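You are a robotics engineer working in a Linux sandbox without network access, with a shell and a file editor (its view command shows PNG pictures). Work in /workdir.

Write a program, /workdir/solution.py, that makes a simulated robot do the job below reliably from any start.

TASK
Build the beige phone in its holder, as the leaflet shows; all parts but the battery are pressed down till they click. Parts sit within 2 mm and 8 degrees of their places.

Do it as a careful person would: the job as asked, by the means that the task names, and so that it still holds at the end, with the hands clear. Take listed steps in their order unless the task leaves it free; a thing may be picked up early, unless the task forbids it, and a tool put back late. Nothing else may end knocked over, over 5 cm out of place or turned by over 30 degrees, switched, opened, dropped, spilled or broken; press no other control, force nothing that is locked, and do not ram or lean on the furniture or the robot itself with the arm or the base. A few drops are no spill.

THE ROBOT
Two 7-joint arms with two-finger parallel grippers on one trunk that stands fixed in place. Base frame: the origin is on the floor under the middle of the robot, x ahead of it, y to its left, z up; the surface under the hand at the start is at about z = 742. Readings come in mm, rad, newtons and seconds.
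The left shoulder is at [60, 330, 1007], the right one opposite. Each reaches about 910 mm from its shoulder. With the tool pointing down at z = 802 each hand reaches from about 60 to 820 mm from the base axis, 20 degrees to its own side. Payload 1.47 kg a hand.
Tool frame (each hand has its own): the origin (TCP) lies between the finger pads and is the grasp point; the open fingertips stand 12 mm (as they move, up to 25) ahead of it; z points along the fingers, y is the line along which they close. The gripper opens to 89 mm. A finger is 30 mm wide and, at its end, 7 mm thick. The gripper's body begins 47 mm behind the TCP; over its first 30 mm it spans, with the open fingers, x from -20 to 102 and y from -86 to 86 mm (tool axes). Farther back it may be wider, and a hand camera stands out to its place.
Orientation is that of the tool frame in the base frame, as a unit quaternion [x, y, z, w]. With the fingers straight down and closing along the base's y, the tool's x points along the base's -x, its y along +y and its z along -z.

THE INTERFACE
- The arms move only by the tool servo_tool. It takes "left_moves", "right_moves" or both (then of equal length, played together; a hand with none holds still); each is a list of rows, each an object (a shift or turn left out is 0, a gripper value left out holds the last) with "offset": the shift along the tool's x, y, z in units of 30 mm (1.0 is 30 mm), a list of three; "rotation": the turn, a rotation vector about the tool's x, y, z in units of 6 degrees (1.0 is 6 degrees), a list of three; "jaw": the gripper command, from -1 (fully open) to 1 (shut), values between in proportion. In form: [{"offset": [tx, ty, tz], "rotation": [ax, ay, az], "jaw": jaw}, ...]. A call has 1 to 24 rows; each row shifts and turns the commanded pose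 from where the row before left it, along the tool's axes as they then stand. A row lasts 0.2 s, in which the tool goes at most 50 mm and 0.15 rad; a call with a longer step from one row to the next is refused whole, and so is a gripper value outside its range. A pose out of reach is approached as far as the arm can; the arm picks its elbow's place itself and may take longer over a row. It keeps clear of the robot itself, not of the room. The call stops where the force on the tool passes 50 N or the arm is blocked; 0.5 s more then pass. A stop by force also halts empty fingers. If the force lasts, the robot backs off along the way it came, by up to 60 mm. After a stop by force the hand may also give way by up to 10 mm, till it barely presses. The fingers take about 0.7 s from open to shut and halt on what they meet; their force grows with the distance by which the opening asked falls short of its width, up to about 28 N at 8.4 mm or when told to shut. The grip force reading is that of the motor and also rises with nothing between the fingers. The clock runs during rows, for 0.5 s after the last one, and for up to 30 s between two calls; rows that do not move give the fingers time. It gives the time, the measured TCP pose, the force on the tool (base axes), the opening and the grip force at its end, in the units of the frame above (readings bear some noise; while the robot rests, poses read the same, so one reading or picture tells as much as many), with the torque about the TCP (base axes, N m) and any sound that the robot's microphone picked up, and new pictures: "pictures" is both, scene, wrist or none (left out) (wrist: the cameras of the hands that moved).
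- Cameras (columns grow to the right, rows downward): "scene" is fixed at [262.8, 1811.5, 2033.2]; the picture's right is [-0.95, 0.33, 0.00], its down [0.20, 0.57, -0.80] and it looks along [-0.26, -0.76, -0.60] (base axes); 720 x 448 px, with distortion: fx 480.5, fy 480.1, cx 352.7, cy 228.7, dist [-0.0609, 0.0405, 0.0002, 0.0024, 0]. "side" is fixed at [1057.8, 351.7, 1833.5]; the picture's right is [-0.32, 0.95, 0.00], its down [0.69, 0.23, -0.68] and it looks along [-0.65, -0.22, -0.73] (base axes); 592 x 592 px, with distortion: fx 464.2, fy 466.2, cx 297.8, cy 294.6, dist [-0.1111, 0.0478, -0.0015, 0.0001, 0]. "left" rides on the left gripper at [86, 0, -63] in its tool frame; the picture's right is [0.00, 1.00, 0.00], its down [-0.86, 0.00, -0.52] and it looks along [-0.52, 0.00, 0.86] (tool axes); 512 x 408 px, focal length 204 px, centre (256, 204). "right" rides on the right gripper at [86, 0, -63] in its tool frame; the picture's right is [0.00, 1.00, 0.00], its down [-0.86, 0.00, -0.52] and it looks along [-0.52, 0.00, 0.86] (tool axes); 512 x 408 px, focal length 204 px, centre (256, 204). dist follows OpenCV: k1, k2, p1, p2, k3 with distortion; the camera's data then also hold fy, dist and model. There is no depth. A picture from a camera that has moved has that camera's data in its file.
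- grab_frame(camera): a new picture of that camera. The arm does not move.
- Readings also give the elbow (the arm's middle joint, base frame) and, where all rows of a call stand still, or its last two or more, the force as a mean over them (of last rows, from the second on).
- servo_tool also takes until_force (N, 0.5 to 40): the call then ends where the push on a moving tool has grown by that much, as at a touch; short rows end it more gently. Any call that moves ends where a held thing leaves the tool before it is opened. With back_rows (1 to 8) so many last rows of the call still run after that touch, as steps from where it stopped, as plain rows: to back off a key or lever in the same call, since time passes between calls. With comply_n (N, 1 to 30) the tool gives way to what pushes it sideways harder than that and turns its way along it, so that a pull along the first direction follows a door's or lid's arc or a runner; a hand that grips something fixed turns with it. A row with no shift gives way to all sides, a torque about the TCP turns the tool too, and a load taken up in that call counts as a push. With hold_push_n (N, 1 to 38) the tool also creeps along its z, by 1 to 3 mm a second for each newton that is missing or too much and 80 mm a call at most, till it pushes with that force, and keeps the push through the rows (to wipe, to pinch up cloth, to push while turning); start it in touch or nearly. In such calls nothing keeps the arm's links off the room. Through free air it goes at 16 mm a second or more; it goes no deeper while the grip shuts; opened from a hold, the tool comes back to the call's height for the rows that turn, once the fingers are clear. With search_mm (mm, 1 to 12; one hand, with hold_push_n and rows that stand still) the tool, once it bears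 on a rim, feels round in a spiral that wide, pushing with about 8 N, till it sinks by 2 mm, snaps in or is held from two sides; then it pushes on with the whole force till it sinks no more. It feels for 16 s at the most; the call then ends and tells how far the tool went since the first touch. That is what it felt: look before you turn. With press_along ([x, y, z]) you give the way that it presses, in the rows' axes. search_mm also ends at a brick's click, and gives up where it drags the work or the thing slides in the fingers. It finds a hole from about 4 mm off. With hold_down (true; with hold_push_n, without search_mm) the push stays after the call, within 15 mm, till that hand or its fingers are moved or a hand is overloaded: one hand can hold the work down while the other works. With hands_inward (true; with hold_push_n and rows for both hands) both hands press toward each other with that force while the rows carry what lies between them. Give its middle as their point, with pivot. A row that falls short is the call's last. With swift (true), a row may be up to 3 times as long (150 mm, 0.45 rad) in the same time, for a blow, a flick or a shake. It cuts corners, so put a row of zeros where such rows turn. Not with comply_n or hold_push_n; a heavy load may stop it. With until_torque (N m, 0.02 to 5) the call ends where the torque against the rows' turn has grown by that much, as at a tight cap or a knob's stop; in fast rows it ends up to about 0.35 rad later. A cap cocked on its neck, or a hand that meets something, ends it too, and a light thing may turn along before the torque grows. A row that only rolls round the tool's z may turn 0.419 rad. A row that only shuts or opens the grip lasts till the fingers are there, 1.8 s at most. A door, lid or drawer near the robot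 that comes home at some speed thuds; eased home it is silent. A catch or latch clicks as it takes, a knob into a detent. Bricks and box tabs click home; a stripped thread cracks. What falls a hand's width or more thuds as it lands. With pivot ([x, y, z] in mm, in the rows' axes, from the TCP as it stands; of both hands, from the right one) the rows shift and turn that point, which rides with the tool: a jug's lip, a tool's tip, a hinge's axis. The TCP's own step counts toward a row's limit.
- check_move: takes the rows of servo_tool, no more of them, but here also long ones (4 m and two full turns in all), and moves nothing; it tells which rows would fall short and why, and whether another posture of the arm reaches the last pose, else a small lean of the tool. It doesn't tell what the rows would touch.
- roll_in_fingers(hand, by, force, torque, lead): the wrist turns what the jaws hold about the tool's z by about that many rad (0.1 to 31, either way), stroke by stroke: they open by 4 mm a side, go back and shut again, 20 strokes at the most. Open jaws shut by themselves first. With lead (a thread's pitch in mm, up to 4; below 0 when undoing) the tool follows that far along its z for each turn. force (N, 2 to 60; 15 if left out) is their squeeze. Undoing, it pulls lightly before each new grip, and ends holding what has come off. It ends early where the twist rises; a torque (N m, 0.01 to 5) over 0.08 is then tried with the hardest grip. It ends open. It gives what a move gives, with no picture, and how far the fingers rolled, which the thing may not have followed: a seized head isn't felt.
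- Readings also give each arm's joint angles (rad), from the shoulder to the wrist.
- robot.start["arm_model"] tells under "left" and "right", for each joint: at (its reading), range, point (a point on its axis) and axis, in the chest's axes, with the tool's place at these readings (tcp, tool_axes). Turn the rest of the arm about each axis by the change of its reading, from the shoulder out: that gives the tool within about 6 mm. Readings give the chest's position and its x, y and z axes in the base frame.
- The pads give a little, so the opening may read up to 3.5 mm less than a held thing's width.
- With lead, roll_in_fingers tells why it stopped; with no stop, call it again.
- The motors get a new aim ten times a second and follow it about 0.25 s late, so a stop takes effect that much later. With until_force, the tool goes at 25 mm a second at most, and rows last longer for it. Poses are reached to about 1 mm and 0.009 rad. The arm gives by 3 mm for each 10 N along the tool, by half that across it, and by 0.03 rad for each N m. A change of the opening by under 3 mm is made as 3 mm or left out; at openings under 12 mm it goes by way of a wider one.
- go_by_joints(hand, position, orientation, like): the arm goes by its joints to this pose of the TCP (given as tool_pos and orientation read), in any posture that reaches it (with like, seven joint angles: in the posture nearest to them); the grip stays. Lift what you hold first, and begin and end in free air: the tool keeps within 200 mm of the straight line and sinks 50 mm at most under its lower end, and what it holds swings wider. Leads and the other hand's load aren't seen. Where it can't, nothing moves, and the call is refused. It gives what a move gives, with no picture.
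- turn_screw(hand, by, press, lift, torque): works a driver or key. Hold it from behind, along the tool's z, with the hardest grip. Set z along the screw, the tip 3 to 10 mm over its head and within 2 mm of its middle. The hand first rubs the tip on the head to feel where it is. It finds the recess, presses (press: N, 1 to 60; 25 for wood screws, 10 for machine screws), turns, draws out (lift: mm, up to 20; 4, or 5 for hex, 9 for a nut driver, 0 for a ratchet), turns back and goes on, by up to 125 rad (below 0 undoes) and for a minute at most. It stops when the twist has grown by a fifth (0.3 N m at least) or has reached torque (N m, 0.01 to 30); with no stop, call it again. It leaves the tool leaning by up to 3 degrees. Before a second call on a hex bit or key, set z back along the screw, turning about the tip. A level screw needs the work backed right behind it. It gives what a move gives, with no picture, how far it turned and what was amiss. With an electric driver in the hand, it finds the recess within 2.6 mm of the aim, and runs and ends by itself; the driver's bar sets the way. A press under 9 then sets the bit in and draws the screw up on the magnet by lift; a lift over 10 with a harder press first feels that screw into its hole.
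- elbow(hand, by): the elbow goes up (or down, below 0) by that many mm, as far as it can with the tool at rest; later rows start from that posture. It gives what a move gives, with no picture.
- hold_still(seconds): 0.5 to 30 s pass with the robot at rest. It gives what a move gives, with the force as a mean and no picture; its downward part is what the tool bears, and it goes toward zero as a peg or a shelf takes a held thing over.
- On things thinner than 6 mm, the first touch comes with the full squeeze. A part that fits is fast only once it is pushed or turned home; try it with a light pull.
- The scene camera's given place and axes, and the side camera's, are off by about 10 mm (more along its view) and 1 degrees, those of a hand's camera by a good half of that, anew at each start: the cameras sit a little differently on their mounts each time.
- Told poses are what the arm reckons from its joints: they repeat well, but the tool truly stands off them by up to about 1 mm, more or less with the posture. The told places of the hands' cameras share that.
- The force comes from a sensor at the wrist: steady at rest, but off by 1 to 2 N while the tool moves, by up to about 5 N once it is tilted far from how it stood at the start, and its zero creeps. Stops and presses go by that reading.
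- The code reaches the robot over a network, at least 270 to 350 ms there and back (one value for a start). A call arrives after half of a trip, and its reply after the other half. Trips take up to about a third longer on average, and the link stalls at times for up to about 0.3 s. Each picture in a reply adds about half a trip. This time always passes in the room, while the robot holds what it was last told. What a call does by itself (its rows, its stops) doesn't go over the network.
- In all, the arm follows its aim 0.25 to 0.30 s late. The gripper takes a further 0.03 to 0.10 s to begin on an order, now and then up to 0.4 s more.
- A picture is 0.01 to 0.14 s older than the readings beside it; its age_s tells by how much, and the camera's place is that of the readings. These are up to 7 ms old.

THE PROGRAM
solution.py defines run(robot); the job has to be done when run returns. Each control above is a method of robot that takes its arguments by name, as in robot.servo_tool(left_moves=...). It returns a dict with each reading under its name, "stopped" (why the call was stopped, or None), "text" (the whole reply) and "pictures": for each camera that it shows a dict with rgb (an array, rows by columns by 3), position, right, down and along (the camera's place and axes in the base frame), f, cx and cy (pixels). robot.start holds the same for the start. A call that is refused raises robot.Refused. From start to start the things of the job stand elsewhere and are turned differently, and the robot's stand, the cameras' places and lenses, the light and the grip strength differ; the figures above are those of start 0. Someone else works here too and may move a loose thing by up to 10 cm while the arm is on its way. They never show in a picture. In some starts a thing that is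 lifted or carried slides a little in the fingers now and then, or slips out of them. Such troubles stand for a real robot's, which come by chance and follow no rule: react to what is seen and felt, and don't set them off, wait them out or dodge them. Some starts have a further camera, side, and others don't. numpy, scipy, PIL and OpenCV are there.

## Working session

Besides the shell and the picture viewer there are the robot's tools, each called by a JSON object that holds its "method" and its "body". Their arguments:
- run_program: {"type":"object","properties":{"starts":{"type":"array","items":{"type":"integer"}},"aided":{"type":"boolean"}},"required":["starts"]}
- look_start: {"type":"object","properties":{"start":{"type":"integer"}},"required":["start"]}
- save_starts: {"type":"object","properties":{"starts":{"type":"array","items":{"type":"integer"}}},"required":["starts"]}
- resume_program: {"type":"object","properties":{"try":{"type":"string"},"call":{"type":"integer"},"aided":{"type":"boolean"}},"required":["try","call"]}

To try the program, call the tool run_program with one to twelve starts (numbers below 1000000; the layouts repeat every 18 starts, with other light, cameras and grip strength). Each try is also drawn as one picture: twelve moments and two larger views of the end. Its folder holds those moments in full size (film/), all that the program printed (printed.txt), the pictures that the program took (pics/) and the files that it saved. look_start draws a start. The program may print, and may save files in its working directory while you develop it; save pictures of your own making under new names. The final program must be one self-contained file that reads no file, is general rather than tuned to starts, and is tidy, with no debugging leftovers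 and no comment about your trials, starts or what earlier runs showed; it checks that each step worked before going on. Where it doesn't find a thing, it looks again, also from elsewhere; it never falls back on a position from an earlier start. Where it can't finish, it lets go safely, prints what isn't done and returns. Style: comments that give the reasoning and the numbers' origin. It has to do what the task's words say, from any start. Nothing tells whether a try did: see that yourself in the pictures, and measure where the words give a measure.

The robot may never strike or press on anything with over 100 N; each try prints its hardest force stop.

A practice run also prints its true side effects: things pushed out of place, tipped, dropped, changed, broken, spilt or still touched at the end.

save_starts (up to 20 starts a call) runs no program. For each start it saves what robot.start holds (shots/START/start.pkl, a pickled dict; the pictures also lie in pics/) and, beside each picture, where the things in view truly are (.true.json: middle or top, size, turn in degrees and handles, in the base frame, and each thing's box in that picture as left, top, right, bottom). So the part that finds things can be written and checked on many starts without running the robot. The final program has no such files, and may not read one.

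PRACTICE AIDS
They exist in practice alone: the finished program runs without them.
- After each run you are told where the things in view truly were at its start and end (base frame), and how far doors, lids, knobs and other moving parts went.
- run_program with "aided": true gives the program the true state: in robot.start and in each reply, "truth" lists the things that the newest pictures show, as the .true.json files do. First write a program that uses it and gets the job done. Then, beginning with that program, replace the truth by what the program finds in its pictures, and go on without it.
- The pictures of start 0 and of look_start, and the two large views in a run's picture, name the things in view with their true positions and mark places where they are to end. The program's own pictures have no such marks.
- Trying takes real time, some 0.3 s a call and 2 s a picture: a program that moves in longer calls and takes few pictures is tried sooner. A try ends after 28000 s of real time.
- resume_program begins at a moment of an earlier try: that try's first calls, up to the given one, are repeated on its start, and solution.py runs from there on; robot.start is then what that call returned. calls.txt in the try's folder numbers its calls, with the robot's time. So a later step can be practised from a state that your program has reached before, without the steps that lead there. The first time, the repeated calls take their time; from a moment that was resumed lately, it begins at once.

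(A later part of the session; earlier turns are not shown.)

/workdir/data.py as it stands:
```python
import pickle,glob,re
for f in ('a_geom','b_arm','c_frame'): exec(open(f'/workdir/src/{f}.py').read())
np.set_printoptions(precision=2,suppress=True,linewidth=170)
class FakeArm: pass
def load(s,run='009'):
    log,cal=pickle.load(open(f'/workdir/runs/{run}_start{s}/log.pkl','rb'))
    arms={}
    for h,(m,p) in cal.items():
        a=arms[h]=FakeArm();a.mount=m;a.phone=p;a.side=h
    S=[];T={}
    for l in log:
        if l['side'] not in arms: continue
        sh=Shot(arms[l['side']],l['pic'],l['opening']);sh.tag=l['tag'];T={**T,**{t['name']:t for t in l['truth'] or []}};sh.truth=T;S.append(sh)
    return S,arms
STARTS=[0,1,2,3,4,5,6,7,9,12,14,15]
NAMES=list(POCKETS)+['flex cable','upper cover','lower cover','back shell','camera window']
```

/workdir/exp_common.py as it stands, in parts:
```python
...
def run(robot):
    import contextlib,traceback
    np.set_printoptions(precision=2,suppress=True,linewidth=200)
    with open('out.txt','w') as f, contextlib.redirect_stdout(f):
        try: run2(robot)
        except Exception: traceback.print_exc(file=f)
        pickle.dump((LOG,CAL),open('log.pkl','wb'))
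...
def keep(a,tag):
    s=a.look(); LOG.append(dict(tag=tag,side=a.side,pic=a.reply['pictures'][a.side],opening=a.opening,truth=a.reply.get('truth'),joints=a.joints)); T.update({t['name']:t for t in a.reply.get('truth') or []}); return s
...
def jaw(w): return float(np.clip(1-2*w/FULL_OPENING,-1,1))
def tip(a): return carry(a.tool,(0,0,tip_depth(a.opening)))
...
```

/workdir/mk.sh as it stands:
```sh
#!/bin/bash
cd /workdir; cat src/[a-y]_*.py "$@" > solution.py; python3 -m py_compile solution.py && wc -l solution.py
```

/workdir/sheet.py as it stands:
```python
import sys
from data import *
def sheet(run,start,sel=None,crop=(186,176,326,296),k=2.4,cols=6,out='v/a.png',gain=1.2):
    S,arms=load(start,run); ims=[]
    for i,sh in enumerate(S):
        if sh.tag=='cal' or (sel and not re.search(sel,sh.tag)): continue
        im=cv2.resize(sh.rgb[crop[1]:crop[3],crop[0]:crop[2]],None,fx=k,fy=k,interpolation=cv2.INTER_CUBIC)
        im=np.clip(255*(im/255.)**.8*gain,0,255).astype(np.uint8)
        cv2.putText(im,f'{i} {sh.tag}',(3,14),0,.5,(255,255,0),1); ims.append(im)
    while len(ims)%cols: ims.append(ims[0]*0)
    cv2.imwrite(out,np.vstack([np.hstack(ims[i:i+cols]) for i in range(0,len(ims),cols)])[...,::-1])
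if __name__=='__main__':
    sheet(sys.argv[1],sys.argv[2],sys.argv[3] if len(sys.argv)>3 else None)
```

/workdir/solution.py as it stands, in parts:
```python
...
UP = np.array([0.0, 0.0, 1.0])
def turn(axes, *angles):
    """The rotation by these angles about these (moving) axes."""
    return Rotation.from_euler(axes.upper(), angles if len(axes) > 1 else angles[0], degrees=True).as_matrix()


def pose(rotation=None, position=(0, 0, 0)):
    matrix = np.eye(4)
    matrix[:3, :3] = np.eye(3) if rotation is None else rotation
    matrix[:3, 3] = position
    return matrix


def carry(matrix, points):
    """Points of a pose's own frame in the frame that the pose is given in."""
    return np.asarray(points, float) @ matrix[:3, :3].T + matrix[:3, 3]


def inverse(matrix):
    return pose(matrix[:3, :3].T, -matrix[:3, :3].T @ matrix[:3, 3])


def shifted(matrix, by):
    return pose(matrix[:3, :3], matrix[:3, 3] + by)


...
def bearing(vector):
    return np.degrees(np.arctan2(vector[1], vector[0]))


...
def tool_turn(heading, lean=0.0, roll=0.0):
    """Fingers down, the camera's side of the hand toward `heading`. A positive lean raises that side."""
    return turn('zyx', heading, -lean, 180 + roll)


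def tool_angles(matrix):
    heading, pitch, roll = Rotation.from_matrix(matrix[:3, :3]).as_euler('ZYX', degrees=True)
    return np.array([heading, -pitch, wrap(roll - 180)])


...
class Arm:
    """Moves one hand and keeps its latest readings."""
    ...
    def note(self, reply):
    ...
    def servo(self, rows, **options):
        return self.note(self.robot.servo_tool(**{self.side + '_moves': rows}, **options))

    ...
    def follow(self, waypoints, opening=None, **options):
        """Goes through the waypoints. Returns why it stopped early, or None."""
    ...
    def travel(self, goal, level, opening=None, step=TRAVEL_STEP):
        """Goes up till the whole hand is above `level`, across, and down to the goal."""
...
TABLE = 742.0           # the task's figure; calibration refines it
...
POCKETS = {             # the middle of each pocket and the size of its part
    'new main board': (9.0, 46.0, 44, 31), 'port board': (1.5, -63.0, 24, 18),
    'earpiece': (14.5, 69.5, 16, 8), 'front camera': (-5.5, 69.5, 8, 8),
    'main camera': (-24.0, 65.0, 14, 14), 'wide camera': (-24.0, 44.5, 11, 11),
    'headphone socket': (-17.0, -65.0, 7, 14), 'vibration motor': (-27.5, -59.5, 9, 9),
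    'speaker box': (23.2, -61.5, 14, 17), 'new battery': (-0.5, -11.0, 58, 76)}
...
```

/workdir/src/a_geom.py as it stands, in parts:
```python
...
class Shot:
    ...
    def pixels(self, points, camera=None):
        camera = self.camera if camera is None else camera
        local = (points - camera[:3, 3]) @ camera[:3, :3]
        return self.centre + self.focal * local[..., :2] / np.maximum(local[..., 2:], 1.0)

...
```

View /workdir/v/a.png

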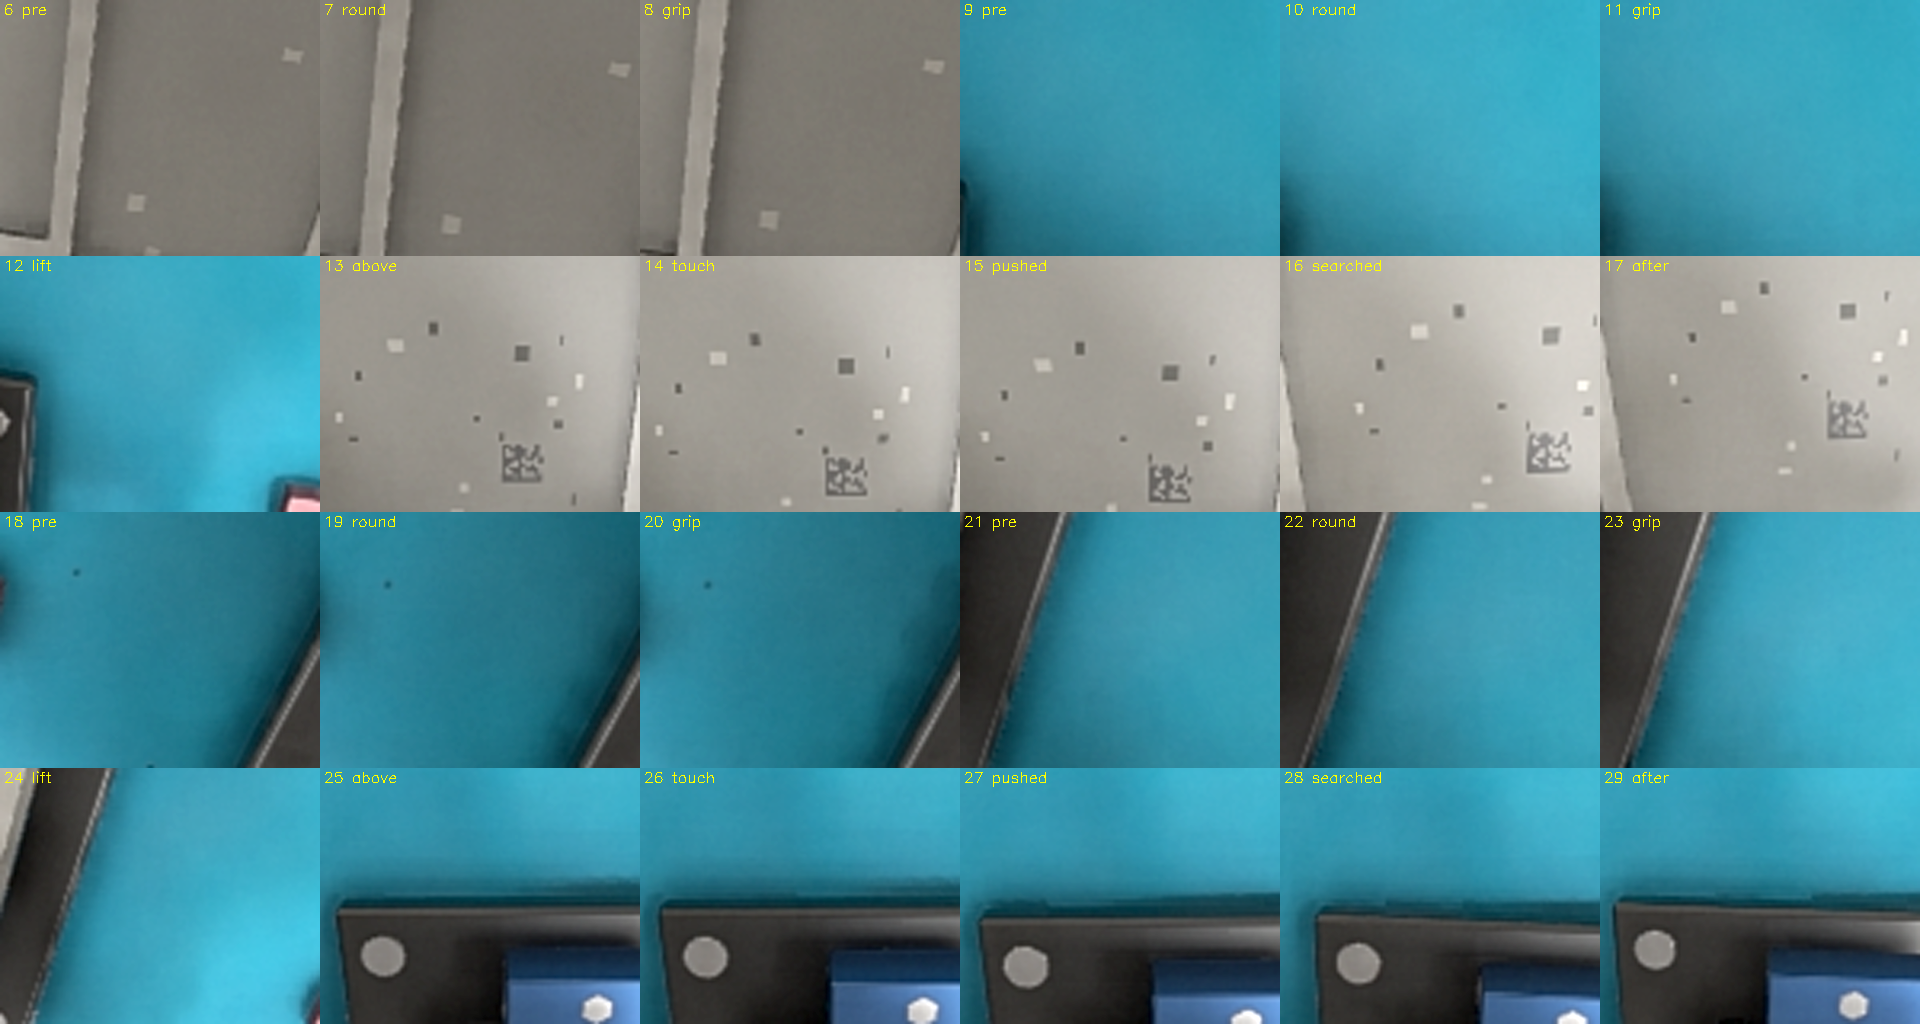

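```bash
cd /workdir && python3 - <<'E'
s=open('sheet.py').read()
s=s.replace("crop=(186,176,326,296),k=2.4","half=(45,32),k=3.5").replace("        im=cv2.resize(sh.rgb[crop[1]:crop[3],crop[0]:crop[2]]","        u,v=sh.pixels(np.array([0,0,27.]),sh.arm.mount).astype(int)\n        im=cv2.resize(sh.rgb[v-half[1]:v+half[1],u-half[0]:u+half[0]]")
open('sheet.py','w').write(s)
E
python3 sheet.py 010 12 '^(?!leaf)'
```

```text
(no output)
```

View /workdir/v/a.png

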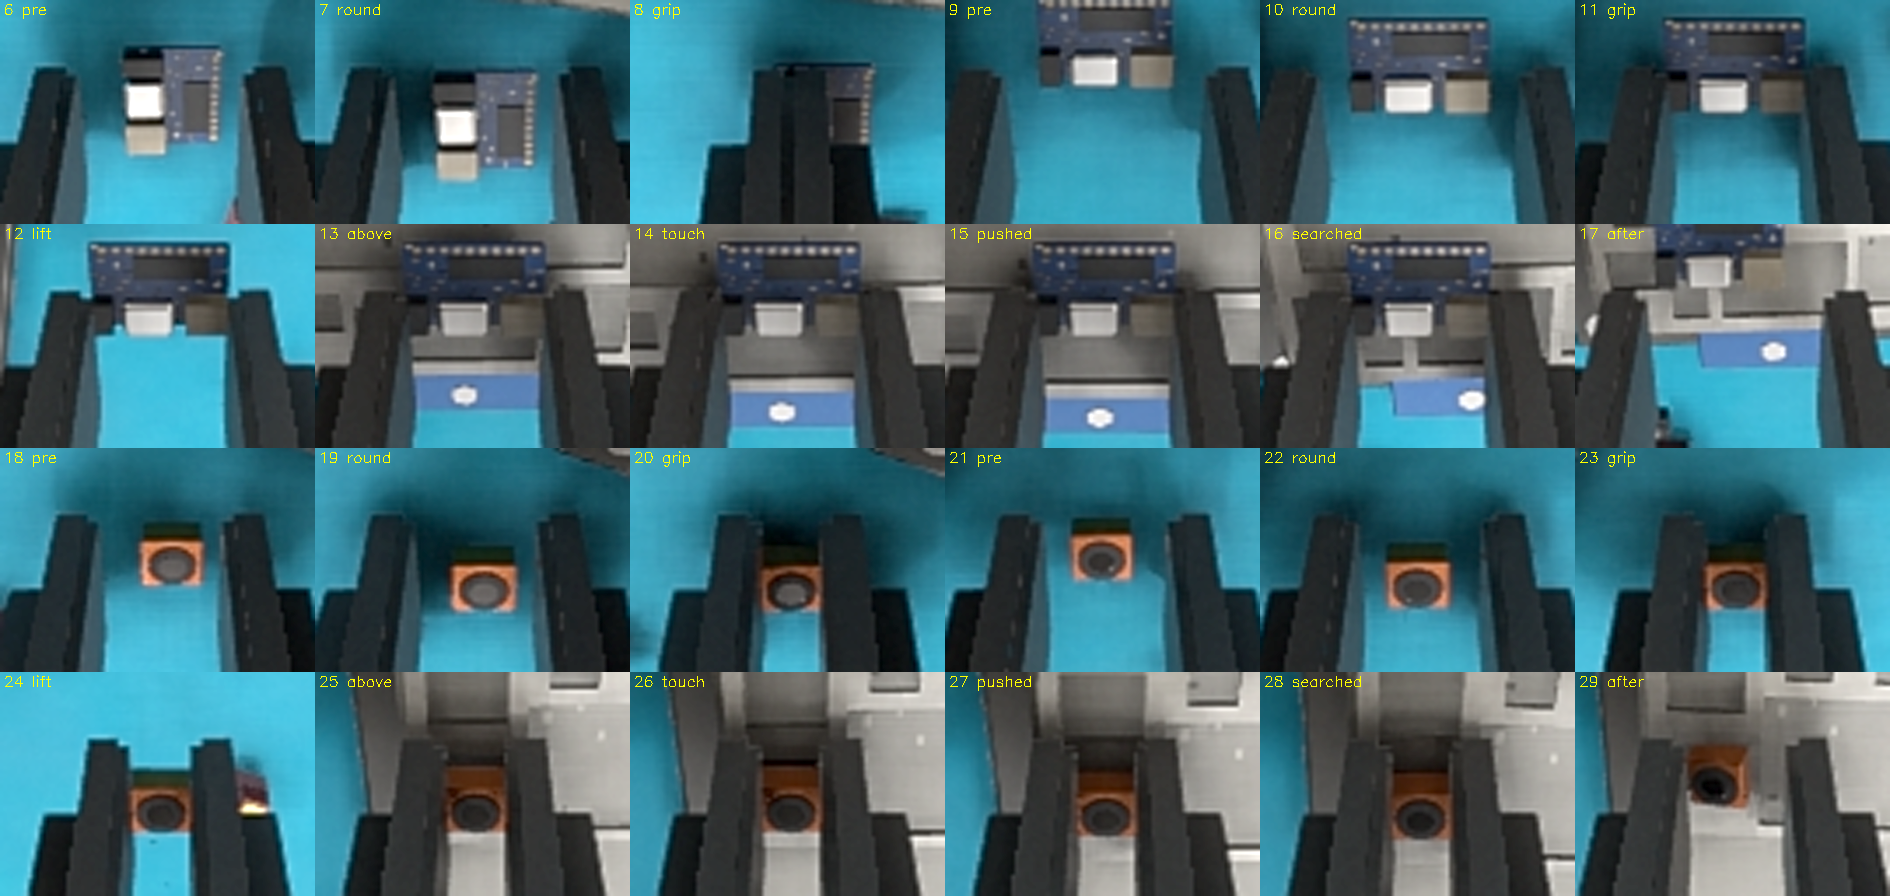

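```bash
cd /workdir && for r in 003 004 006 007; do echo == $r; sed -n '/^def run/,$p' runs/${r}_start12/solution.py | head -60 | cut -c1-200; done | head -120
```

```text
== 003
def run(robot):
    x=X(robot)
    p=robot.start['pictures']['left']
    def hit(u,v,z):
        d=p['along']+p['right']*(u-256)/p['f']+p['down']*(v-204)/p['f']
        return p['position']+d*(z-p['position'][2])/d[2]
    print(hit(105,288,742),hit(275,289,742))
    x.go('left',[400,400,1020])
    r=x.go('right',[600,20,1000],down(0)); print(r['text'])
    r=x.shot('right'); print(r['text'], r.keys())
    tilt=Rot.from_euler('y',-35,degrees=True).as_matrix()
    x.go('right',[660,20,960],tilt@down(0)); x.shot('right')
    x.go('right',[600,20,1000],down(0))
    x.go('right',[620,0,800],down(0)); x.shot('right')
    x.go('right',[660,0,790],down(0)); x.shot('right')
    x.go('right',[560,-140,790],down(0)); x.shot('right')
    x.go('right',[660,-140,790],down(0)); x.shot('right')
    x.go('right',[480,-100,790],down(0)); x.shot('right')
    x.go('right',[480,50,790],down(0)); x.shot('right')
    x.go('right',[480,150,790],down(0)); x.shot('right')
    x.go('right',[620,150,790],down(0)); x.shot('right')
    x.save()
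== 004
def run(robot):
    x=X(robot)
    x.go('left',[400,450,1020])
    Z=Rot.from_euler('z',-5,degrees=True).as_matrix()
    c=np.array([863,3,742.])+Z@[-97,0,0]
    up=Z@[0.45,0,0.89]; n=Z@[-0.89,0,0.45]; side=Z@[0,1,0]
    R=Z@Rot.from_euler('y',-55,degrees=True).as_matrix()@down(0)
    x.go('right',[650,-100,1000],R)
    for i,s in enumerate((222,135,48)):
        for y in (-157,-52,52,157)[::1 if i%2==0 else -1]:
            x.go('right',c+up*(s+55)+side*y+n*35,R); x.shot('right',f'{s} {y}')
    x.save()
== 006
def run(robot):
    x=X(robot); h='right'
    x.go('left',[350,450,1020])
    # frame views
    for yaw,tilt,z,dx,dy in [(0,0,800,30,0),(0,0,790,-10,0),(0,0,790,70,0),(-45,0,800,30,0),(-90,0,800,40,0),(-90,0,790,40,45),(-90,0,790,40,-45),(-135,0,800,30,0),(-180,0,800,30,0),(-180,0,790,70,0),
        R=down(yaw)@Rot.from_euler('y',tilt,degrees=True).as_matrix()
        d=Rot.from_euler('z',yaw,degrees=True).as_matrix()
        r=x.go(h,np.array([585,0,z])+d@[dx,dy,0],R); 
        p,Rm=x.pose(h)
        r2=x.shot(h,'frame'); pic=r2['pictures'][h]
        print(yaw,tilt,np.round(r['right_joint angles'],2),Rm.T@(pic['position']-p),np.round(1000*Rm.T@pic['along']))
    x.go(h,[520,-180,800],down(0))
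    # small moves
    for d in [(0.3,0,0),(0.3,0,0),(0.3,0,0),(0,0,0),(0,0,0),(-0.5,0,0),(0,0.5,0),(0,0.5,0),(0,0,-.5),(0,0,-.5),(0,0,-.5),(0,0,2),(0,0,0),(10,0,0),(0,0,0),(0,0,0)]:
        p0,R0=x.pose(h)
        r=x.call(h,[{'offset':(R0.T@np.array(d)/30).tolist()}])
        print('small',d,x.pose(h)[0]-p0,r['time_s'])
    for jaw in (-1,-.5,0,.25,.5,.75,1):
        x.go(h,[520,-180,775],down(0),jaw=jaw); x.call(h,[{}]*3); x.shot(h,f'jaw {jaw}')
        r=x.call(h,[{'offset':[0,0,2/30]}]*14,until_force=3)
        r2=robot.hold_still(seconds=0.5); x.last=r2
        print('jaw',jaw,r['right_gripper_width'],r['right_finger_force'],r['right_tool_pos'],r['right_force'],r['stopped'],r2['right_tool_pos'],r2['right_force'],r2['time_s'])
        x.shot(h,f'touch {jaw}')
    print(r['text'])
    x.go(h,[520,-180,800],down(0))
    x.save()
== 007
def run(robot):
    x=X(robot); h='right'; out={}
    x.go('left',[350,450,1020])
    x.go(h,[430,-150,800],down(-60),jaw=0.6)
    x.call(h,[{}]*3)
    def seq(name,ds,n=1):
        p0,R0=x.pose(h); c=np.zeros(3); T=[]
        for d in ds:
            c=c+d
            r=x.call(h,[{'offset':(R0.T@np.array(d)/30/n).tolist()}]*n)
            T.append(np.r_[c,x.pose(h)[0]-p0,r['right_joint angles'],r['right_orientation']])
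        out[name]=np.array(T)
    for i,n in enumerate('xyz'):
        e=np.eye(3)[i]*0.2
        seq(n,[e]*12+[-e]*12)
    seq('updown',[np.array([0,0,5.]),np.array([0,0,-5.])]*5)
    seq('slow',[np.array([0,0,5.]),np.array([0,0,-5.])]*4,8)
    seq('side',[np.array([3,0,0.]),np.array([-3,0,0.]),np.array([0,3,0.]),np.array([0,-3,0.])]*3)
    pickle.dump(out,open('dead.pkl','wb'))
    for tilt in (0,5,10,20,-5,-10,-20,-40):
        R=down(-60)@Rot.from_euler('y',-tilt,degrees=True).as_matrix()
        tip=np.array([415,-150,757.])
        x.go(h,tip-R@[0,0,25],R)
        p,Rm=x.pose(h)
        r=x.call(h,[{'offset':(Rm.T@[0,0,-1/30]).tolist()}]*24,until_force=2)
        p,Rm=x.pose(h)
        print('tilt',tilt,'camz',(Rm@[86,0,-63])[2].round(1),'tip',p+Rm@[0,0,25],Rm[2],r['right_force'],r['right_gripper_width'],r['stopped'] is not None)
        x.go(h,tip+[0,0,5]-R@[0,0,25],R)
    # the other hand looks at these fingers from the side
    x.go(h,[450,-20,900],down(0))
    Rl=down(-90)@Rot.from_euler('y',50,degrees=True).as_matrix()
    Rl=Rot.from_euler('z',-90,degrees=True).as_matrix()@Rot.from_euler('y',-50,degrees=True).as_matrix()@down(0)
    x.go('left',[450,200,950],Rl); x.go('left',[450,90,885],Rl); x.shot('left')
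    x.save()
```

```bash
cd /workdir && python3 - <<'E'
import pickle,numpy as np
np.set_printoptions(precision=2,suppress=True,linewidth=200)
d=pickle.load(open('runs/007_start12/dead.pkl','rb'))
for k in ('x','z','updown','slow'):
    T=d[k]; print(k)
    j=np.round((T[:,6:13]-T[0,6:13])*1000).astype(int)
    for r,q in zip(T,j): print(' '.join(f'{v:5.1f}' for v in r[:6]),q)
E
```

```text
x
  0.2   0.0   0.0   0.0  -0.1   0.0 [0 0 0 0 0 0 0]
  0.4   0.0   0.0   0.0  -0.1   0.0 [0 0 0 0 0 0 0]
  0.6   0.0   0.0   1.1   0.1   0.2 [-3  4  2 -3  4  2 -5]
  0.8   0.0   0.0   1.1   0.0   0.2 [-3  4  2 -3  4  0 -5]
  1.0   0.0   0.0   1.1   0.0   0.2 [-3  4  2 -3  4  2 -5]
  1.2   0.0   0.0   1.1   0.0   0.2 [-3  4  2 -3  4  2 -5]
  1.4   0.0   0.0   2.0   0.1   0.1 [-6  7  6 -7  9  4 -9]
  1.6   0.0   0.0   2.1   0.0   0.1 [-6  7  6 -7  9  2 -9]
  1.8   0.0   0.0   2.1   0.0   0.1 [-6  7  6 -7  9  2 -9]
  2.0   0.0   0.0   2.1   0.0   0.1 [-6  7  6 -7  9  2 -9]
  2.2   0.0   0.0   2.1   0.0   0.1 [-6  7  6 -7  9  2 -9]
  2.4   0.0   0.0   2.8   0.3   0.2 [-10  11   7 -10  13   4 -12]
  2.2   0.0   0.0   2.9   0.2   0.2 [-10  11   7 -10  13   4 -12]
  2.0   0.0   0.0   2.2   0.2   0.2 [-8  7  6 -7  9  2 -9]
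  1.8   0.0   0.0   2.1   0.2   0.2 [-8  7  6 -7  9  2 -9]
  1.6   0.0   0.0   2.1   0.2   0.2 [-8  7  6 -7  9  2 -9]
  1.4   0.0   0.0   2.1   0.2   0.2 [-8  7  6 -7  9  2 -9]
  1.2   0.0   0.0   2.1   0.2   0.2 [-8  7  6 -7  9  2 -9]
  1.0   0.0   0.0   1.0   0.1   0.3 [-5  2  4 -3  4  0 -3]
  0.8   0.0   0.0   1.0   0.1   0.3 [-5  2  4 -3  4  0 -3]
  0.6   0.0   0.0   1.0   0.1   0.3 [-5  2  4 -3  4  0 -3]
  0.4   0.0   0.0   1.0   0.1   0.3 [-5  2  4 -3  4  0 -3]
  0.2   0.0   0.0   0.1  -0.3   0.2 [-3 -1  2  0 -1 -1  0]
  0.0   0.0   0.0   0.0  -0.2   0.2 [-3 -1  2  0 -1  0  0]
z
  0.0   0.0   0.2   0.0   0.0   0.0 [0 0 0 0 0 0 0]
  0.0   0.0   0.4   0.0   0.0   0.0 [0 0 0 0 0 0 0]
  0.0   0.0   0.6   0.0   0.0   0.0 [0 0 0 0 0 0 0]
  0.0   0.0   0.8   0.0   0.0   0.0 [0 0 0 0 0 0 0]
  0.0   0.0   1.0  -0.1   0.1   1.2 [ 2 -4 -2  0 -7  3  5]
  0.0   0.0   1.2  -0.1   0.1   1.1 [ 2 -4 -2  0 -7  3  5]
  0.0   0.0   1.4  -0.1   0.1   1.2 [ 2 -4 -2  0 -7  3  5]
  0.0   0.0   1.6  -0.1   0.1   1.2 [ 2 -4 -2  0 -7  3  5]
  0.0   0.0   1.8  -0.1   0.1   1.2 [ 2 -4 -2  0 -7  3  5]
  0.0   0.0   2.0  -0.3   0.1   2.1 [  4  -9  -5   0 -13   5   9]
  0.0   0.0   2.2  -0.3   0.1   2.0 [  4  -7  -5   0 -13   5   9]
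  0.0   0.0   2.4  -0.3   0.1   2.1 [  4  -7  -5   0 -13   5   9]
  0.0   0.0   2.2  -0.3   0.1   2.1 [  4  -7  -5   0 -13   5   9]
  0.0   0.0   2.0  -0.3   0.1   2.1 [  4  -7  -5   0 -13   5   9]
  0.0   0.0   1.8  -0.3   0.1   2.1 [  4  -7  -5   0 -13   5   9]
  0.0   0.0   1.6  -0.1   0.2   1.2 [ 2 -4 -2  0 -7  3  5]
  0.0   0.0   1.4  -0.1   0.2   1.3 [ 2 -4 -2  0 -7  3  5]
  0.0   0.0   1.2  -0.1   0.2   1.3 [ 2 -4 -2  0 -7  3  5]
  0.0   0.0   1.0  -0.1   0.2   1.3 [ 2 -4 -2  0 -7  3  5]
  0.0   0.0   0.8  -0.1   0.2   1.3 [ 2 -4 -2  0 -7  3  5]
  0.0   0.0   0.6  -0.1   0.2  -0.2 [-1  0  2  0  0  0  2]
  0.0   0.0   0.4  -0.1   0.2  -0.1 [-1  0  2  0 -2  0  2]
  0.0   0.0   0.2  -0.1   0.2  -0.1 [-1  0  2  0 -2  0  2]
  0.0   0.0   0.0  -0.1   0.2  -0.1 [-1  0  2  0 -2  0  2]
updown
  0.0   0.0   5.0  -0.2  -0.2   5.0 [0 0 0 0 0 0 0]
  0.0   0.0   0.0   0.0   0.2  -0.4 [-14  19  19   0  30 -12 -21]
  0.0   0.0   5.0  -0.3  -0.2   5.0 [-2 -4  3  0 -2  0  3]
  0.0   0.0   0.0  -0.1  -0.1  -0.3 [-17  19  21   0  28 -12 -19]
  0.0   0.0   5.0   0.0  -0.1   4.6 [-7 -2  8  0  0 -2  2]
  0.0   0.0   0.0   0.2  -0.1  -0.2 [-21  17  24   0  26 -12 -19]
  0.0   0.0   5.0  -0.2  -0.2   4.6 [-10  -2  10   0  -2  -2   2]
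  0.0   0.0   0.0   0.2  -0.1  -0.3 [-23  17  28   0  25 -12 -18]
  0.0   0.0   5.0  -0.2   0.2   4.4 [-14  -2  14   0  -2  -2   3]
  0.0   0.0   0.0   0.1   0.0  -0.1 [-26  17  29   0  25 -12 -16]
slow
  0.0   0.0   5.0  -0.3   0.1   4.4 [0 0 0 0 0 0 0]
  0.0   0.0   0.0   0.1  -0.1  -0.2 [-13  19  14   0  25 -10 -19]
  0.0   0.0   5.0  -0.1  -0.4   4.6 [-4 -2  0  0 -5  0  2]
  0.0   0.0   0.0   0.3   0.0   0.0 [-16  17  17   0  21 -10 -17]
  0.0   0.0   5.0  -0.3   0.1   4.2 [-7  0  5  0 -3 -2  2]
  0.0   0.0   0.0   0.3  -0.2  -0.2 [-20  17  21   0  21 -12 -17]
  0.0   0.0   5.0   0.0  -0.3   4.1 [-11   0   9   0  -3  -2   0]
  0.0   0.0   0.0   0.2  -0.2  -0.4 [-23  17  24   0  21 -12 -17]
```

```bash
cd /workdir && grep -n "" runs/010_start12/calls.txt | sed -n '68,82p' | cut -c1-200
cat >> exp_common.py <<'E'
def resume(robot,run):
    st=pickle.load(open(f'/workdir/shots/{run.split("start")[1]}/start.pkl','rb')); cal=pickle.load(open(f'/workdir/runs/{run}/log.pkl','rb'))[1]
    now=robot.start; print(list(now))
    class R:
        start=st
    arms=[Arm(R,h) for h in ('left','right')]
    for a in arms:
        a.robot=robot; a.note(now)
        if a.side in cal: a.mount,a.phone=CAL[a.side]=cal[a.side]
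    return arms
def say(a,tag,text=False):
    r=a.reply; F=a.force@a.phone[:3,:3]
    print(tag,'tip',carry(inverse(a.phone),tip(a)),'ang',tool_angles(inverse(a.phone)@a.tool),'F',F,'w',a.opening,'t',r['time_s'],(r['stopped'] or '')[:18],{k:v for k,v in r.items() if k.split('_')[0] not in('left','right','text','pictures','truth','time','stopped','chest position','chest axes') and 'joints allow' not in k and not k.startswith('stopped')} or '')
    if text: print(r['text'])
E
cat > exp2.py <<'E'
def run2(robot):
    L,a=resume(robot,'010_start12'); frame=a.phone; keep(a,'held')
    name='wide camera'; c=np.array([*POCKETS[name][:2],0]); hd=bearing(frame[:3,1])
    flat=pose(tool_turn(hd),carry(frame,c+(0,0,25.2+2.0)))   # the tool when the part's foot is at rim level over its pocket
    hold=inverse(pose(frame[:3,:3],carry(frame,c)))@flat
    def at(dx,dy,dz,ax=0,ay=0): return frame@pose(turn('xy',ax,ay),c+(dx,dy,dz))@hold
    def foot(tag):
        p=inverse(frame)@a.tool@inverse(hold); print(tag,'foot',p[:3,3]-c,'ang',Rotation.from_matrix(p[:3,:3]).as_euler('XYZ',degrees=True),'F',a.force@frame[:3,:3],(a.reply['stopped'] or '')[:18],a.reply['text'][a.reply['text'].find('allow'):].partition('\n')[2].replace('stopped in','')[:0],[k+str(v) for k,v in a.reply.items() if 'ound' in k or 'hear' in k or 'click' in str(k)])
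    a.travel(at(0,0,4),TABLE+40)
    for dx,dy in ((0,0),(-1,0),(1,0),(0,1),(0,-1),(-1,-1),(-1,1)):
        a.follow([(at(dx,dy,3),3)]); a.follow([(at(dx,dy,3),3)]); foot(f'above {dx} {dy}')
        a.follow([(at(dx,dy,-2),1)]); foot('   down')
        a.follow([(shifted(a.tool,5*UP),3)])
    keep(a,'held')
    for ex,ey in ((0,0),(-1,0),(1,0),(0,1),(0,-1),(1,1),(-1,-1)):
        # low corner at (-x,-y)
        t=(4.5,-4.5)
        a.follow([(at(ex+1,ey+1,3,*t),3)]); a.follow([(at(ex+1,ey+1,3,*t),3)]); foot(f'tilted {ex} {ey}')
        a.follow([(at(ex+1,ey+1,-1,*t),1)]); foot('   down')
        a.follow([(shifted(a.tool,frame[:3,:3]@(-2,-2,-0.7)),.5)]); foot('   slid')
        if (ex,ey)==(0,0): keep(a,'slid')
        a.follow([(pose(at(0,0,0)[:3,:3],a.tool[:3,3]+(a.tool[:3,:3]-at(0,0,0)[:3,:3])@(0,0,27.2)),1)]); foot('   level')
        if (ex,ey)==(-1,-1): break
        a.follow([(shifted(a.tool,5*UP),3)])
    keep(a,'level')
    for f in (4,8,12,16,22):
        a.servo([{}]*5,hold_push_n=f); foot(f'push {f}'); print(a.reply['text'][a.reply['text'].find('allow'):])
    keep(a,'pushed')
    a.servo([{'jaw':jaw(17)}]); say(a,'open')
    a.follow([(shifted(a.tool,15*UP),5)]); keep(a,'after'); print(name,T[name],carry(inverse(frame),T[name]['centre']))
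E
./mk.sh exp_common.py exp2.py
```

```text
68:68 132.6 s servo_tool
69:69 133.6 s servo_tool
70:70 135.5 s servo_tool
71:71 137.3 s servo_tool
72:72 139.2 s servo_tool
73:73 141.0 s servo_tool
74:74 142.0 s servo_tool
75:75 159.2 s servo_tool
76:76 160.2 s servo_tool
77:77 161.9 s servo_tool
78:78 163.3 s servo_tool
79:79 164.3 s servo_tool
80:80 170.1 s servo_tool
81:81 171.5 s servo_tool
82:82 174.1 s servo_tool
493 solution.py
```

{"method": "resume_program", "body": {"try": "010_start12", "call": 64, "aided": true}}

```text
start 12: the program ran to its end; ended at 246 s after 83 calls; force stops 0; side effects: none; picture: runs/011_start12/film.png
truly, at the start (base frame, mm): new battery middle [666.0, 119.0, 752.0], turned -96.0 degrees; new main board middle [599.0, -204.0, 749.0], turned -97.0 degrees; port board middle [636.0, -70.0, 744.0], turned -80.0 degrees; earpiece middle [586.0, -135.0, 745.0], turned -83.0 degrees; front camera middle [454.0, 42.0, 745.0], turned -90.0 degrees; main camera middle [417.0, 107.0, 749.0], turned 75.0 degrees; wide camera middle [489.0, -71.0, 745.0], turned -68.0 degrees; headphone socket middle [460.0, -105.0, 752.0], turned -90.0 degrees; vibration motor middle [393.0, -76.0, 744.0], turned -155.0 degrees; speaker box middle [418.0, -3.0, 745.0], turned -102.0 degrees; flex cable middle [522.0, 119.0, 747.0], turned -118.0 degrees; upper cover middle [401.0, 269.0, 745.0], turned -121.0 degrees; lower cover middle [419.0, 140.0, 747.0], turned -68.0 degrees; back shell middle [601.0, 215.0, 751.0], turned -90.0 degrees; camera window middle [429.0, 41.0, 751.0], turned -102.0 degrees; charger board middle [465.0, 360.0, 757.0], turned -90.0 degrees
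truly, at the end (base frame, mm): new battery middle [666.0, 119.0, 752.0], turned -96.0 degrees; new main board middle [599.0, -204.0, 749.0], turned -97.0 degrees; port board middle [532.0, 20.0, 769.0], turned -92.0 degrees; earpiece middle [586.0, -135.0, 745.0], turned -83.0 degrees; front camera middle [454.0, 42.0, 745.0], turned -90.0 degrees; main camera middle [417.0, 107.0, 749.0], turned 75.0 degrees; wide camera middle [629.0, 34.0, 769.0], turned -90.0 degrees; headphone socket middle [460.0, -105.0, 752.0], turned -90.0 degrees; vibration motor middle [393.0, -76.0, 744.0], turned -155.0 degrees; speaker box middle [418.0, -3.0, 745.0], turned -102.0 degrees; flex cable middle [522.0, 119.0, 747.0], turned -118.0 degrees; upper cover middle [401.0, 269.0, 745.0], turned -121.0 degrees; lower cover middle [419.0, 140.0, 747.0], turned -68.0 degrees; back shell middle [601.0, 215.0, 751.0], turned -90.0 degrees; camera window middle [429.0, 41.0, 751.0], turned -102.0 degrees; leaflet middle [863.0, 3.0, 873.0], turned -95.0 degrees
```

```bash
cd /workdir && cat $(ls -d runs/011*)/out.txt | cut -c1-250
```

```text
['stopped', 'text', 'time_s', 'left_tool_pos', 'left_orientation', 'left_force', 'left_mean force', 'left_torque', 'left_gripper_width', 'left_finger_force', 'left_joint angles', 'left_elbow', 'right_tool_pos', 'right_orientation', 'right_force', 'ri
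above 0 0 foot [0.28 0.49 2.47] ang [-0.11 -0.34  0.34] F [-0.2  0.3  0. ]   []
   down foot [-0.45  0.37 -0.33] ang [ 0.46  0.34 -0.35] F [-0.2  0.1  2.2]   []
above -1 0 foot [-0.98 -0.85  3.27] ang [ 0.   -0.23  0.34] F [-0.2  0.3  0.3]   []
   down foot [-1.    0.3  -0.13] ang [ 0.12  0.23 -0.24] F [ 1.4 -0.8  3.1]   []
above 1 0 foot [1.37 0.15 3.07] ang [-0.   -0.34 -0.24] F [-0.2  0.2 -0.3]   []
   down foot [ 0.15  0.15 -0.13] ang [ 0.    0.34 -0.12] F [-2.  -0.6  3.2]   []
above 0 1 foot [-0.88  1.75  4.17] ang [-0.   -0.23 -0.24] F [-0.1  0.2 -0.1]   []
   down foot [-0.55  0.45 -0.33] ang [ 0.    0.34 -0.24] F [ 0.7 -1.4  3.1]   []
above 0 -1 foot [-0.9  -0.75  2.97] ang [-0.    0.23  0.22] F [ 0.   0.1 -0.1]   []
   down foot [-0.44 -0.45 -0.13] ang [-0.    0.11  0.22] F [-0.4  0.6  2.1]   []
above -1 -1 foot [-1.04 -1.15  3.37] ang [-0.    0.11  0.22] F [ 0.2  0.1 -0.3]   []
   down foot [-0.59 -0.24 -0.13] ang [0.23 0.   0.11] F [2.  1.6 2.8]   []
above -1 1 foot [-0.34  0.85  2.87] ang [-0.    0.11  0.22] F [-0.  -0.1  0.2]   []
   down foot [-0.69  0.49 -0.33] ang [-0.11 -0.    0.11] F [ 2.  -2.4  3.4]   []
tilted 0 0 foot [-0.24  0.47  3.18] ang [ 4.47 -4.48 -0.06] F [ 0.2 -0.  -0.3]   []
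   down foot [0.8  0.82 0.27] ang [ 4.36 -4.36  0.04] F [-0.9 -1.1  2.9]   []
   slid foot [0.64 0.89 0.28] ang [ 4.72 -4.24  0.28] F [0.2 0.2 4.3]   []
   level foot [-0.61  0.74 -0.56] ang [-0.   -0.34 -0.01] F [-0.3  0.8  3.3]   []
tilted -1 0 foot [0.39 0.61 3.01] ang [ 4.59 -4.36  0.05] F [-0.2  0.5 -0.2]   []
   down foot [-0.31  0.86 -0.1 ] ang [ 4.48 -4.36  0.16] F [ 0.2 -0.4  1.6]   []
   slid foot [-0.45  0.81 -0.09] ang [ 4.59 -4.48 -0.06] F [2.2 0.6 3.7]   []
   level foot [-0.82  0.55 -0.56] ang [ 0.23 -0.11 -0.12] F [ 1.8 -0.3  3.3]   []
tilted 1 0 foot [1.6  0.85 2.6 ] ang [ 4.24 -4.58  0.05] F [0.3 0.1 0. ]   []
   down foot [1.84 0.31 0.  ] ang [ 4.59 -4.24  0.05] F [0.2 0.5 1.6]   []
   slid foot [-0.01  0.17  0.1 ] ang [ 4.71 -4.13  0.05] F [-0.2  1.9  3.5]   []
   level foot [ 0.03 -0.55 -0.46] ang [ 0.23 -0.   -0.12] F [-1.3  2.8  2.7]   []
tilted 0 1 foot [1.15 1.76 3.31] ang [ 4.48 -4.47  0.05] F [0.  0.1 0.2]   []
   down foot [1.1  2.06 0.  ] ang [ 4.48 -4.36  0.05] F [ 0.2 -0.1  2.1]   []
   slid foot [-0.71  0.7  -0.2 ] ang [ 4.36 -4.36  0.04] F [ 1.1 -0.8  4.2]   []
   level foot [-0.52  0.69 -0.46] ang [-0.11 -0.11 -0.35] F [ 0.7 -0.1  4.3]   []
tilted 0 -1 foot [0.2 0.1 2.7] ang [ 4.35 -4.36 -0.07] F [-0.1  0.2  0. ]   []
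   down foot [ 0.4   0.31 -0.08] ang [ 4.59 -4.59  0.06] F [-2.2  2.7  0.5]   []
   slid foot [ 0.26  0.16 -0.07] ang [ 4.7  -4.71 -0.04] F [-0.3  3.7  1.9]   []
   level foot [-0.38 -0.61 -0.46] ang [-0.11  0.23 -0.01] F [-1.   2.8  0.5]   []
tilted 1 1 foot [0.75 1.9  2.8 ] ang [ 4.57 -4.26 -0.41] F [-0.4 -0.2  0.2]   []
   down foot [ 2.14  1.95 -0.11] ang [ 4.25 -4.24  0.15] F [ 0.1 -0.   1.9]   []
   slid foot [ 1.59  1.3  -0.3 ] ang [ 4.36 -4.36  0.04] F [0.7 1.7 3.7]   []
   level foot [-0.01  0.69 -0.46] ang [-0.11 -0.34  0.11] F [-1.  -1.1  3. ]   []
tilted -1 -1 foot [-0.25 -0.39  3.  ] ang [ 4.37 -4.47  0.28] F [-0.3  0.1 -0.3]   []
   down foot [-0.04  0.37  0.13] ang [ 4.92 -4.49 -0.27] F [-0.3  0.8  1.7]   []
   slid foot [-0.14  0.18  0.04] ang [ 5.15 -4.49 -0.27] F [1.2 2.2 3.6]   []
   level foot [-0.78 -0.52 -0.36] ang [-0.34  0.23 -0.35] F [1.1 3.1 2.7]   []
push 4 foot [-0.17 -0.25 -0.32] ang [-0.34  0.23 -0.35] F [1.3 2.4 3.9]   []
allow a turn about the tool's z of: [2.967, -3.665]
chest position: [-0.0, 0.0, 1007.0]
chest axes: [[1.0, 0.0, 0.0], [0.0, 1.0, 0.0], [0.0, 0.0, 1.0]]
push 8 foot [-0.37  0.01 -0.42] ang [-0.23  0.23 -0.35] F [2.4 0.4 8.4]   []
allow a turn about the tool's z of: [2.967, -3.665]
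chest position: [-0.2, -0.1, 1007.0]
chest axes: [[1.0, 0.0, 0.0002], [0.0, 1.0, 0.0001], [-0.0002, -0.0001, 1.0]]
push 12 foot [-0.27  0.11 -0.52] ang [-0.23  0.23 -0.24] F [ 3.9 -2.4 12.9]   []
allow a turn about the tool's z of: [2.967, -3.84]
chest position: [-0.3, -0.1, 1007.0]
chest axes: [[1.0, 0.0, 0.0003], [0.0, 1.0, 0.0001], [-0.0003, -0.0001, 1.0]]
push 16 foot [-0.27  0.21 -0.62] ang [-0.23  0.23 -0.24] F [ 4.5 -3.8 15.7]   []
allow a turn about the tool's z of: [2.967, -3.84]
chest position: [-0.4, -0.1, 1007.0]
chest axes: [[1.0, 0.0, 0.0004], [0.0, 1.0, 0.0001], [-0.0004, -0.0001, 1.0]]
push 22 foot [-0.06  1.01 -1.92] ang [ 0.    0.   -0.24] F [ 5.6 -5.5 22.8]   []
allow a turn about the tool's z of: [2.967, -3.84]
chest position: [-0.5, -0.1, 1007.0]
chest axes: [[1.0, 0.0, 0.0006], [0.0, 1.0, 0.0001], [-0.0006, -0.0001, 1.0]]
open tip [-24.62  44.2    0.29] ang [89.76 -0.    0.  ] F [-0.4 -0.1  0.8] w 16.8 t 243.0  {'heard': 'snap'}
wide camera {'name': 'wide camera', 'centre': [629.0, 34.0, 769.0], 'size': [11.0, 11.0, 6.0], 'yaw': -90.0, 'tilt': 0, 'foot_top_z': [765.0, 772.0]} [-24.34  43.49   2.5 ]
```

```bash
cd /workdir && tail -14 runs/011_start12/calls.txt; cat >> exp_common.py <<'E'
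_note=Arm.note
def note(self,reply):
    if reply.get('heard'): print('   HEARD',reply['heard'],reply['time_s'])
    return _note(self,reply)
Arm.note=note
E
cat > exp3.py <<'E'
def run2(robot):
    L,a=resume(robot,'010_start12'); frame=a.phone; keep(a,'held'); say(a,'start')
    name='wide camera'; c=np.array([*POCKETS[name][:2],0]); hd=bearing(frame[:3,1])
    def tr(): t=T[name]; print('  truth',t['centre'],t['yaw'],t['tilt'],t['foot_top_z'])
    a.servo([{'jaw':jaw(17)}]); say(a,'open')
    a.follow([(shifted(a.tool,12*UP),5)]); keep(a,'released'); tr()
    a.servo([{'jaw':1.0}]); say(a,'shut')
    a.follow([(shifted(a.tool,-12*UP),1)],until_force=3); say(a,'touch')
    for f in (2,4,6,8,10,12,14,16,18,20,24):
        a.servo([{}]*5,hold_push_n=f); say(a,f'push {f}')
    a.servo([{}]*3); say(a,'wait')
    a.follow([(shifted(a.tool,15*UP),5)]); a.servo([{'jaw':jaw(30)}]); keep(a,'after'); tr()
E
./mk.sh exp_common.py exp3.py
```

```text
134 224.1 s servo_tool
135 225.9 s servo_tool
136 227.9 s servo_tool
137 229.5 s servo_tool
138 230.6 s servo_tool
139 232.5 s servo_tool
140 234.3 s servo_tool
141 236.1 s servo_tool
142 237.9 s servo_tool
143 239.8 s servo_tool
144 240.8 s servo_tool
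145 243.0 s servo_tool
146 244.4 s servo_tool
147 245.4 s servo_tool
480 solution.py
```

{"method": "resume_program", "body": {"try": "011_start12", "call": 137, "aided": true}}

```text
start 12: the program ran to its end; ended at 265 s after 21 calls; force stops 0; side effects: none; picture: runs/012_start12/film.png
truly, at the start (base frame, mm): new battery middle [666.0, 119.0, 752.0], turned -96.0 degrees; new main board middle [599.0, -204.0, 749.0], turned -97.0 degrees; port board middle [636.0, -70.0, 744.0], turned -80.0 degrees; earpiece middle [586.0, -135.0, 745.0], turned -83.0 degrees; front camera middle [454.0, 42.0, 745.0], turned -90.0 degrees; main camera middle [417.0, 107.0, 749.0], turned 75.0 degrees; wide camera middle [489.0, -71.0, 745.0], turned -68.0 degrees; headphone socket middle [460.0, -105.0, 752.0], turned -90.0 degrees; vibration motor middle [393.0, -76.0, 744.0], turned -155.0 degrees; speaker box middle [418.0, -3.0, 745.0], turned -102.0 degrees; flex cable middle [522.0, 119.0, 747.0], turned -118.0 degrees; upper cover middle [401.0, 269.0, 745.0], turned -121.0 degrees; lower cover middle [419.0, 140.0, 747.0], turned -68.0 degrees; back shell middle [601.0, 215.0, 751.0], turned -90.0 degrees; camera window middle [429.0, 41.0, 751.0], turned -102.0 degrees; charger board middle [465.0, 360.0, 757.0], turned -90.0 degrees
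truly, at the end (base frame, mm): new battery middle [666.0, 119.0, 752.0], turned -96.0 degrees; new main board middle [599.0, -204.0, 749.0], turned -97.0 degrees; port board middle [532.0, 20.0, 769.0], turned -92.0 degrees; earpiece middle [586.0, -135.0, 745.0], turned -83.0 degrees; front camera middle [454.0, 42.0, 745.0], turned -90.0 degrees; main camera middle [417.0, 107.0, 749.0], turned 75.0 degrees; wide camera middle [629.0, 33.0, 770.0], turned -91.0 degrees; headphone socket middle [460.0, -105.0, 752.0], turned -90.0 degrees; speaker box middle [418.0, -3.0, 745.0], turned -102.0 degrees; flex cable middle [522.0, 119.0, 747.0], turned -118.0 degrees; upper cover middle [401.0, 269.0, 745.0], turned -121.0 degrees; lower cover middle [419.0, 140.0, 747.0], turned -68.0 degrees; back shell middle [601.0, 215.0, 751.0], turned -90.0 degrees; camera window middle [429.0, 41.0, 751.0], turned -102.0 degrees; leaflet middle [863.0, 3.0, 873.0], turned -95.0 degrees; charger board middle [465.0, 360.0, 757.0], turned -90.0 degrees
```

```bash
cd /workdir && tail -n +2 $(ls -d runs/012*)/out.txt | cut -c1-250
```

```text
start tip [-24.24  44.27   2.03] ang [89.63 -0.28  0.23] F [1.1 3.4 2.5] w 10.8 t 230.6  
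open tip [-24.19  44.29   1.82] ang [89.65 -0.23  0.11] F [-0.2  0.2 -0.1] w 17.2 t 232.8  
  truth [629.0, 34.0, 770.0] -90.0 0 [767.0, 773.0]
shut tip [-25.25  42.85  13.36] ang [89.65 -0.23  0.23] F [-0.3  0.1 -0.2] w 0.0 t 236.6  
touch tip [-25.25  43.55   6.46] ang [89.65 -0.23  0.23] F [-0.3  0.   1.2] w 0.0 t 239.2 stopped in row 9 ( 
push 2 tip [-25.25  43.55   6.36] ang [89.65 -0.23  0.23] F [-0.3  0.1  2.4] w 0.0 t 241.1  
push 4 tip [-25.25  43.75   6.26] ang [89.65 -0.23  0.23] F [-0.1 -0.2  3.8] w 0.0 t 242.9  
push 6 tip [-25.35  43.95   6.16] ang [89.65 -0.    0.23] F [0.2 0.3 6.2] w 0.0 t 244.7  
push 8 tip [-25.45  44.05   6.16] ang [89.65 -0.    0.23] F [ 0.3 -0.2  7.4] w 0.0 t 246.6  
push 10 tip [-25.45  44.15   5.96] ang [89.65 -0.    0.23] F [ 1.2 -1.7 10.6] w 0.0 t 248.4  
push 12 tip [-25.45  44.15   5.96] ang [89.76 -0.    0.23] F [ 1.6 -2.6 12.3] w 0.0 t 250.2  
push 14 tip [-25.45  44.15   5.96] ang [89.76 -0.    0.23] F [ 2.  -3.6 13.4] w 0.0 t 252.0  
push 16 tip [-25.25  44.05   5.76] ang [89.76 -0.    0.23] F [ 2.9 -5.2 16.6] w 0.0 t 253.8  
push 18 tip [-25.25  44.1    5.76] ang [89.76  0.11  0.23] F [ 3.1 -6.1 18.1] w 0.0 t 255.6  
push 20 tip [-25.25  44.1    5.76] ang [89.76  0.11  0.23] F [ 3.7 -6.9 19.5] w 0.0 t 257.5  
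push 24 tip [-25.25  44.1    5.66] ang [89.76  0.11  0.23] F [ 5.  -9.3 23.8] w 0.0 t 259.3  
wait tip [-25.25  44.1    5.66] ang [89.76  0.11  0.23] F [ 5.1 -9.2 23.8] w 0.0 t 260.7  
  truth [629.0, 33.0, 770.0] -91.0 0 [767.0, 773.0]
```

```bash
cd /workdir && tail -8 runs/012_start12/calls.txt; cat > exp3.py <<'E'
def run2(robot):
    L,a=resume(robot,'010_start12'); frame=a.phone; keep(a,'held'); say(a,'start')
    name='wide camera'; c=np.array([*POCKETS[name][:2],0]); hd=bearing(frame[:3,1])
    def tr(): t=T[name]; print('  truth',t['centre'],t['yaw'],t['tilt'],t['foot_top_z'])
    tr()
    for i in range(3):
        f=a.force*(1,1,0)
        a.follow([(shifted(a.tool,f*0.13),1)]); say(a,'relieve')
    for f in (24,27,30,33,36):
        a.servo([{}]*5,hold_push_n=f); say(a,f'push {f}')
    keep(a,'pushed'); tr()
    a.follow([(shifted(a.tool,25*UP),5)]); a.servo([{'jaw':jaw(30)}]); keep(a,'after'); tr()
E
./mk.sh exp_common.py exp3.py
```

```text
151 253.8 s servo_tool
152 255.6 s servo_tool
153 257.5 s servo_tool
154 259.3 s servo_tool
155 260.7 s servo_tool
156 262.1 s servo_tool
157 263.9 s servo_tool
158 264.9 s servo_tool
480 solution.py
```

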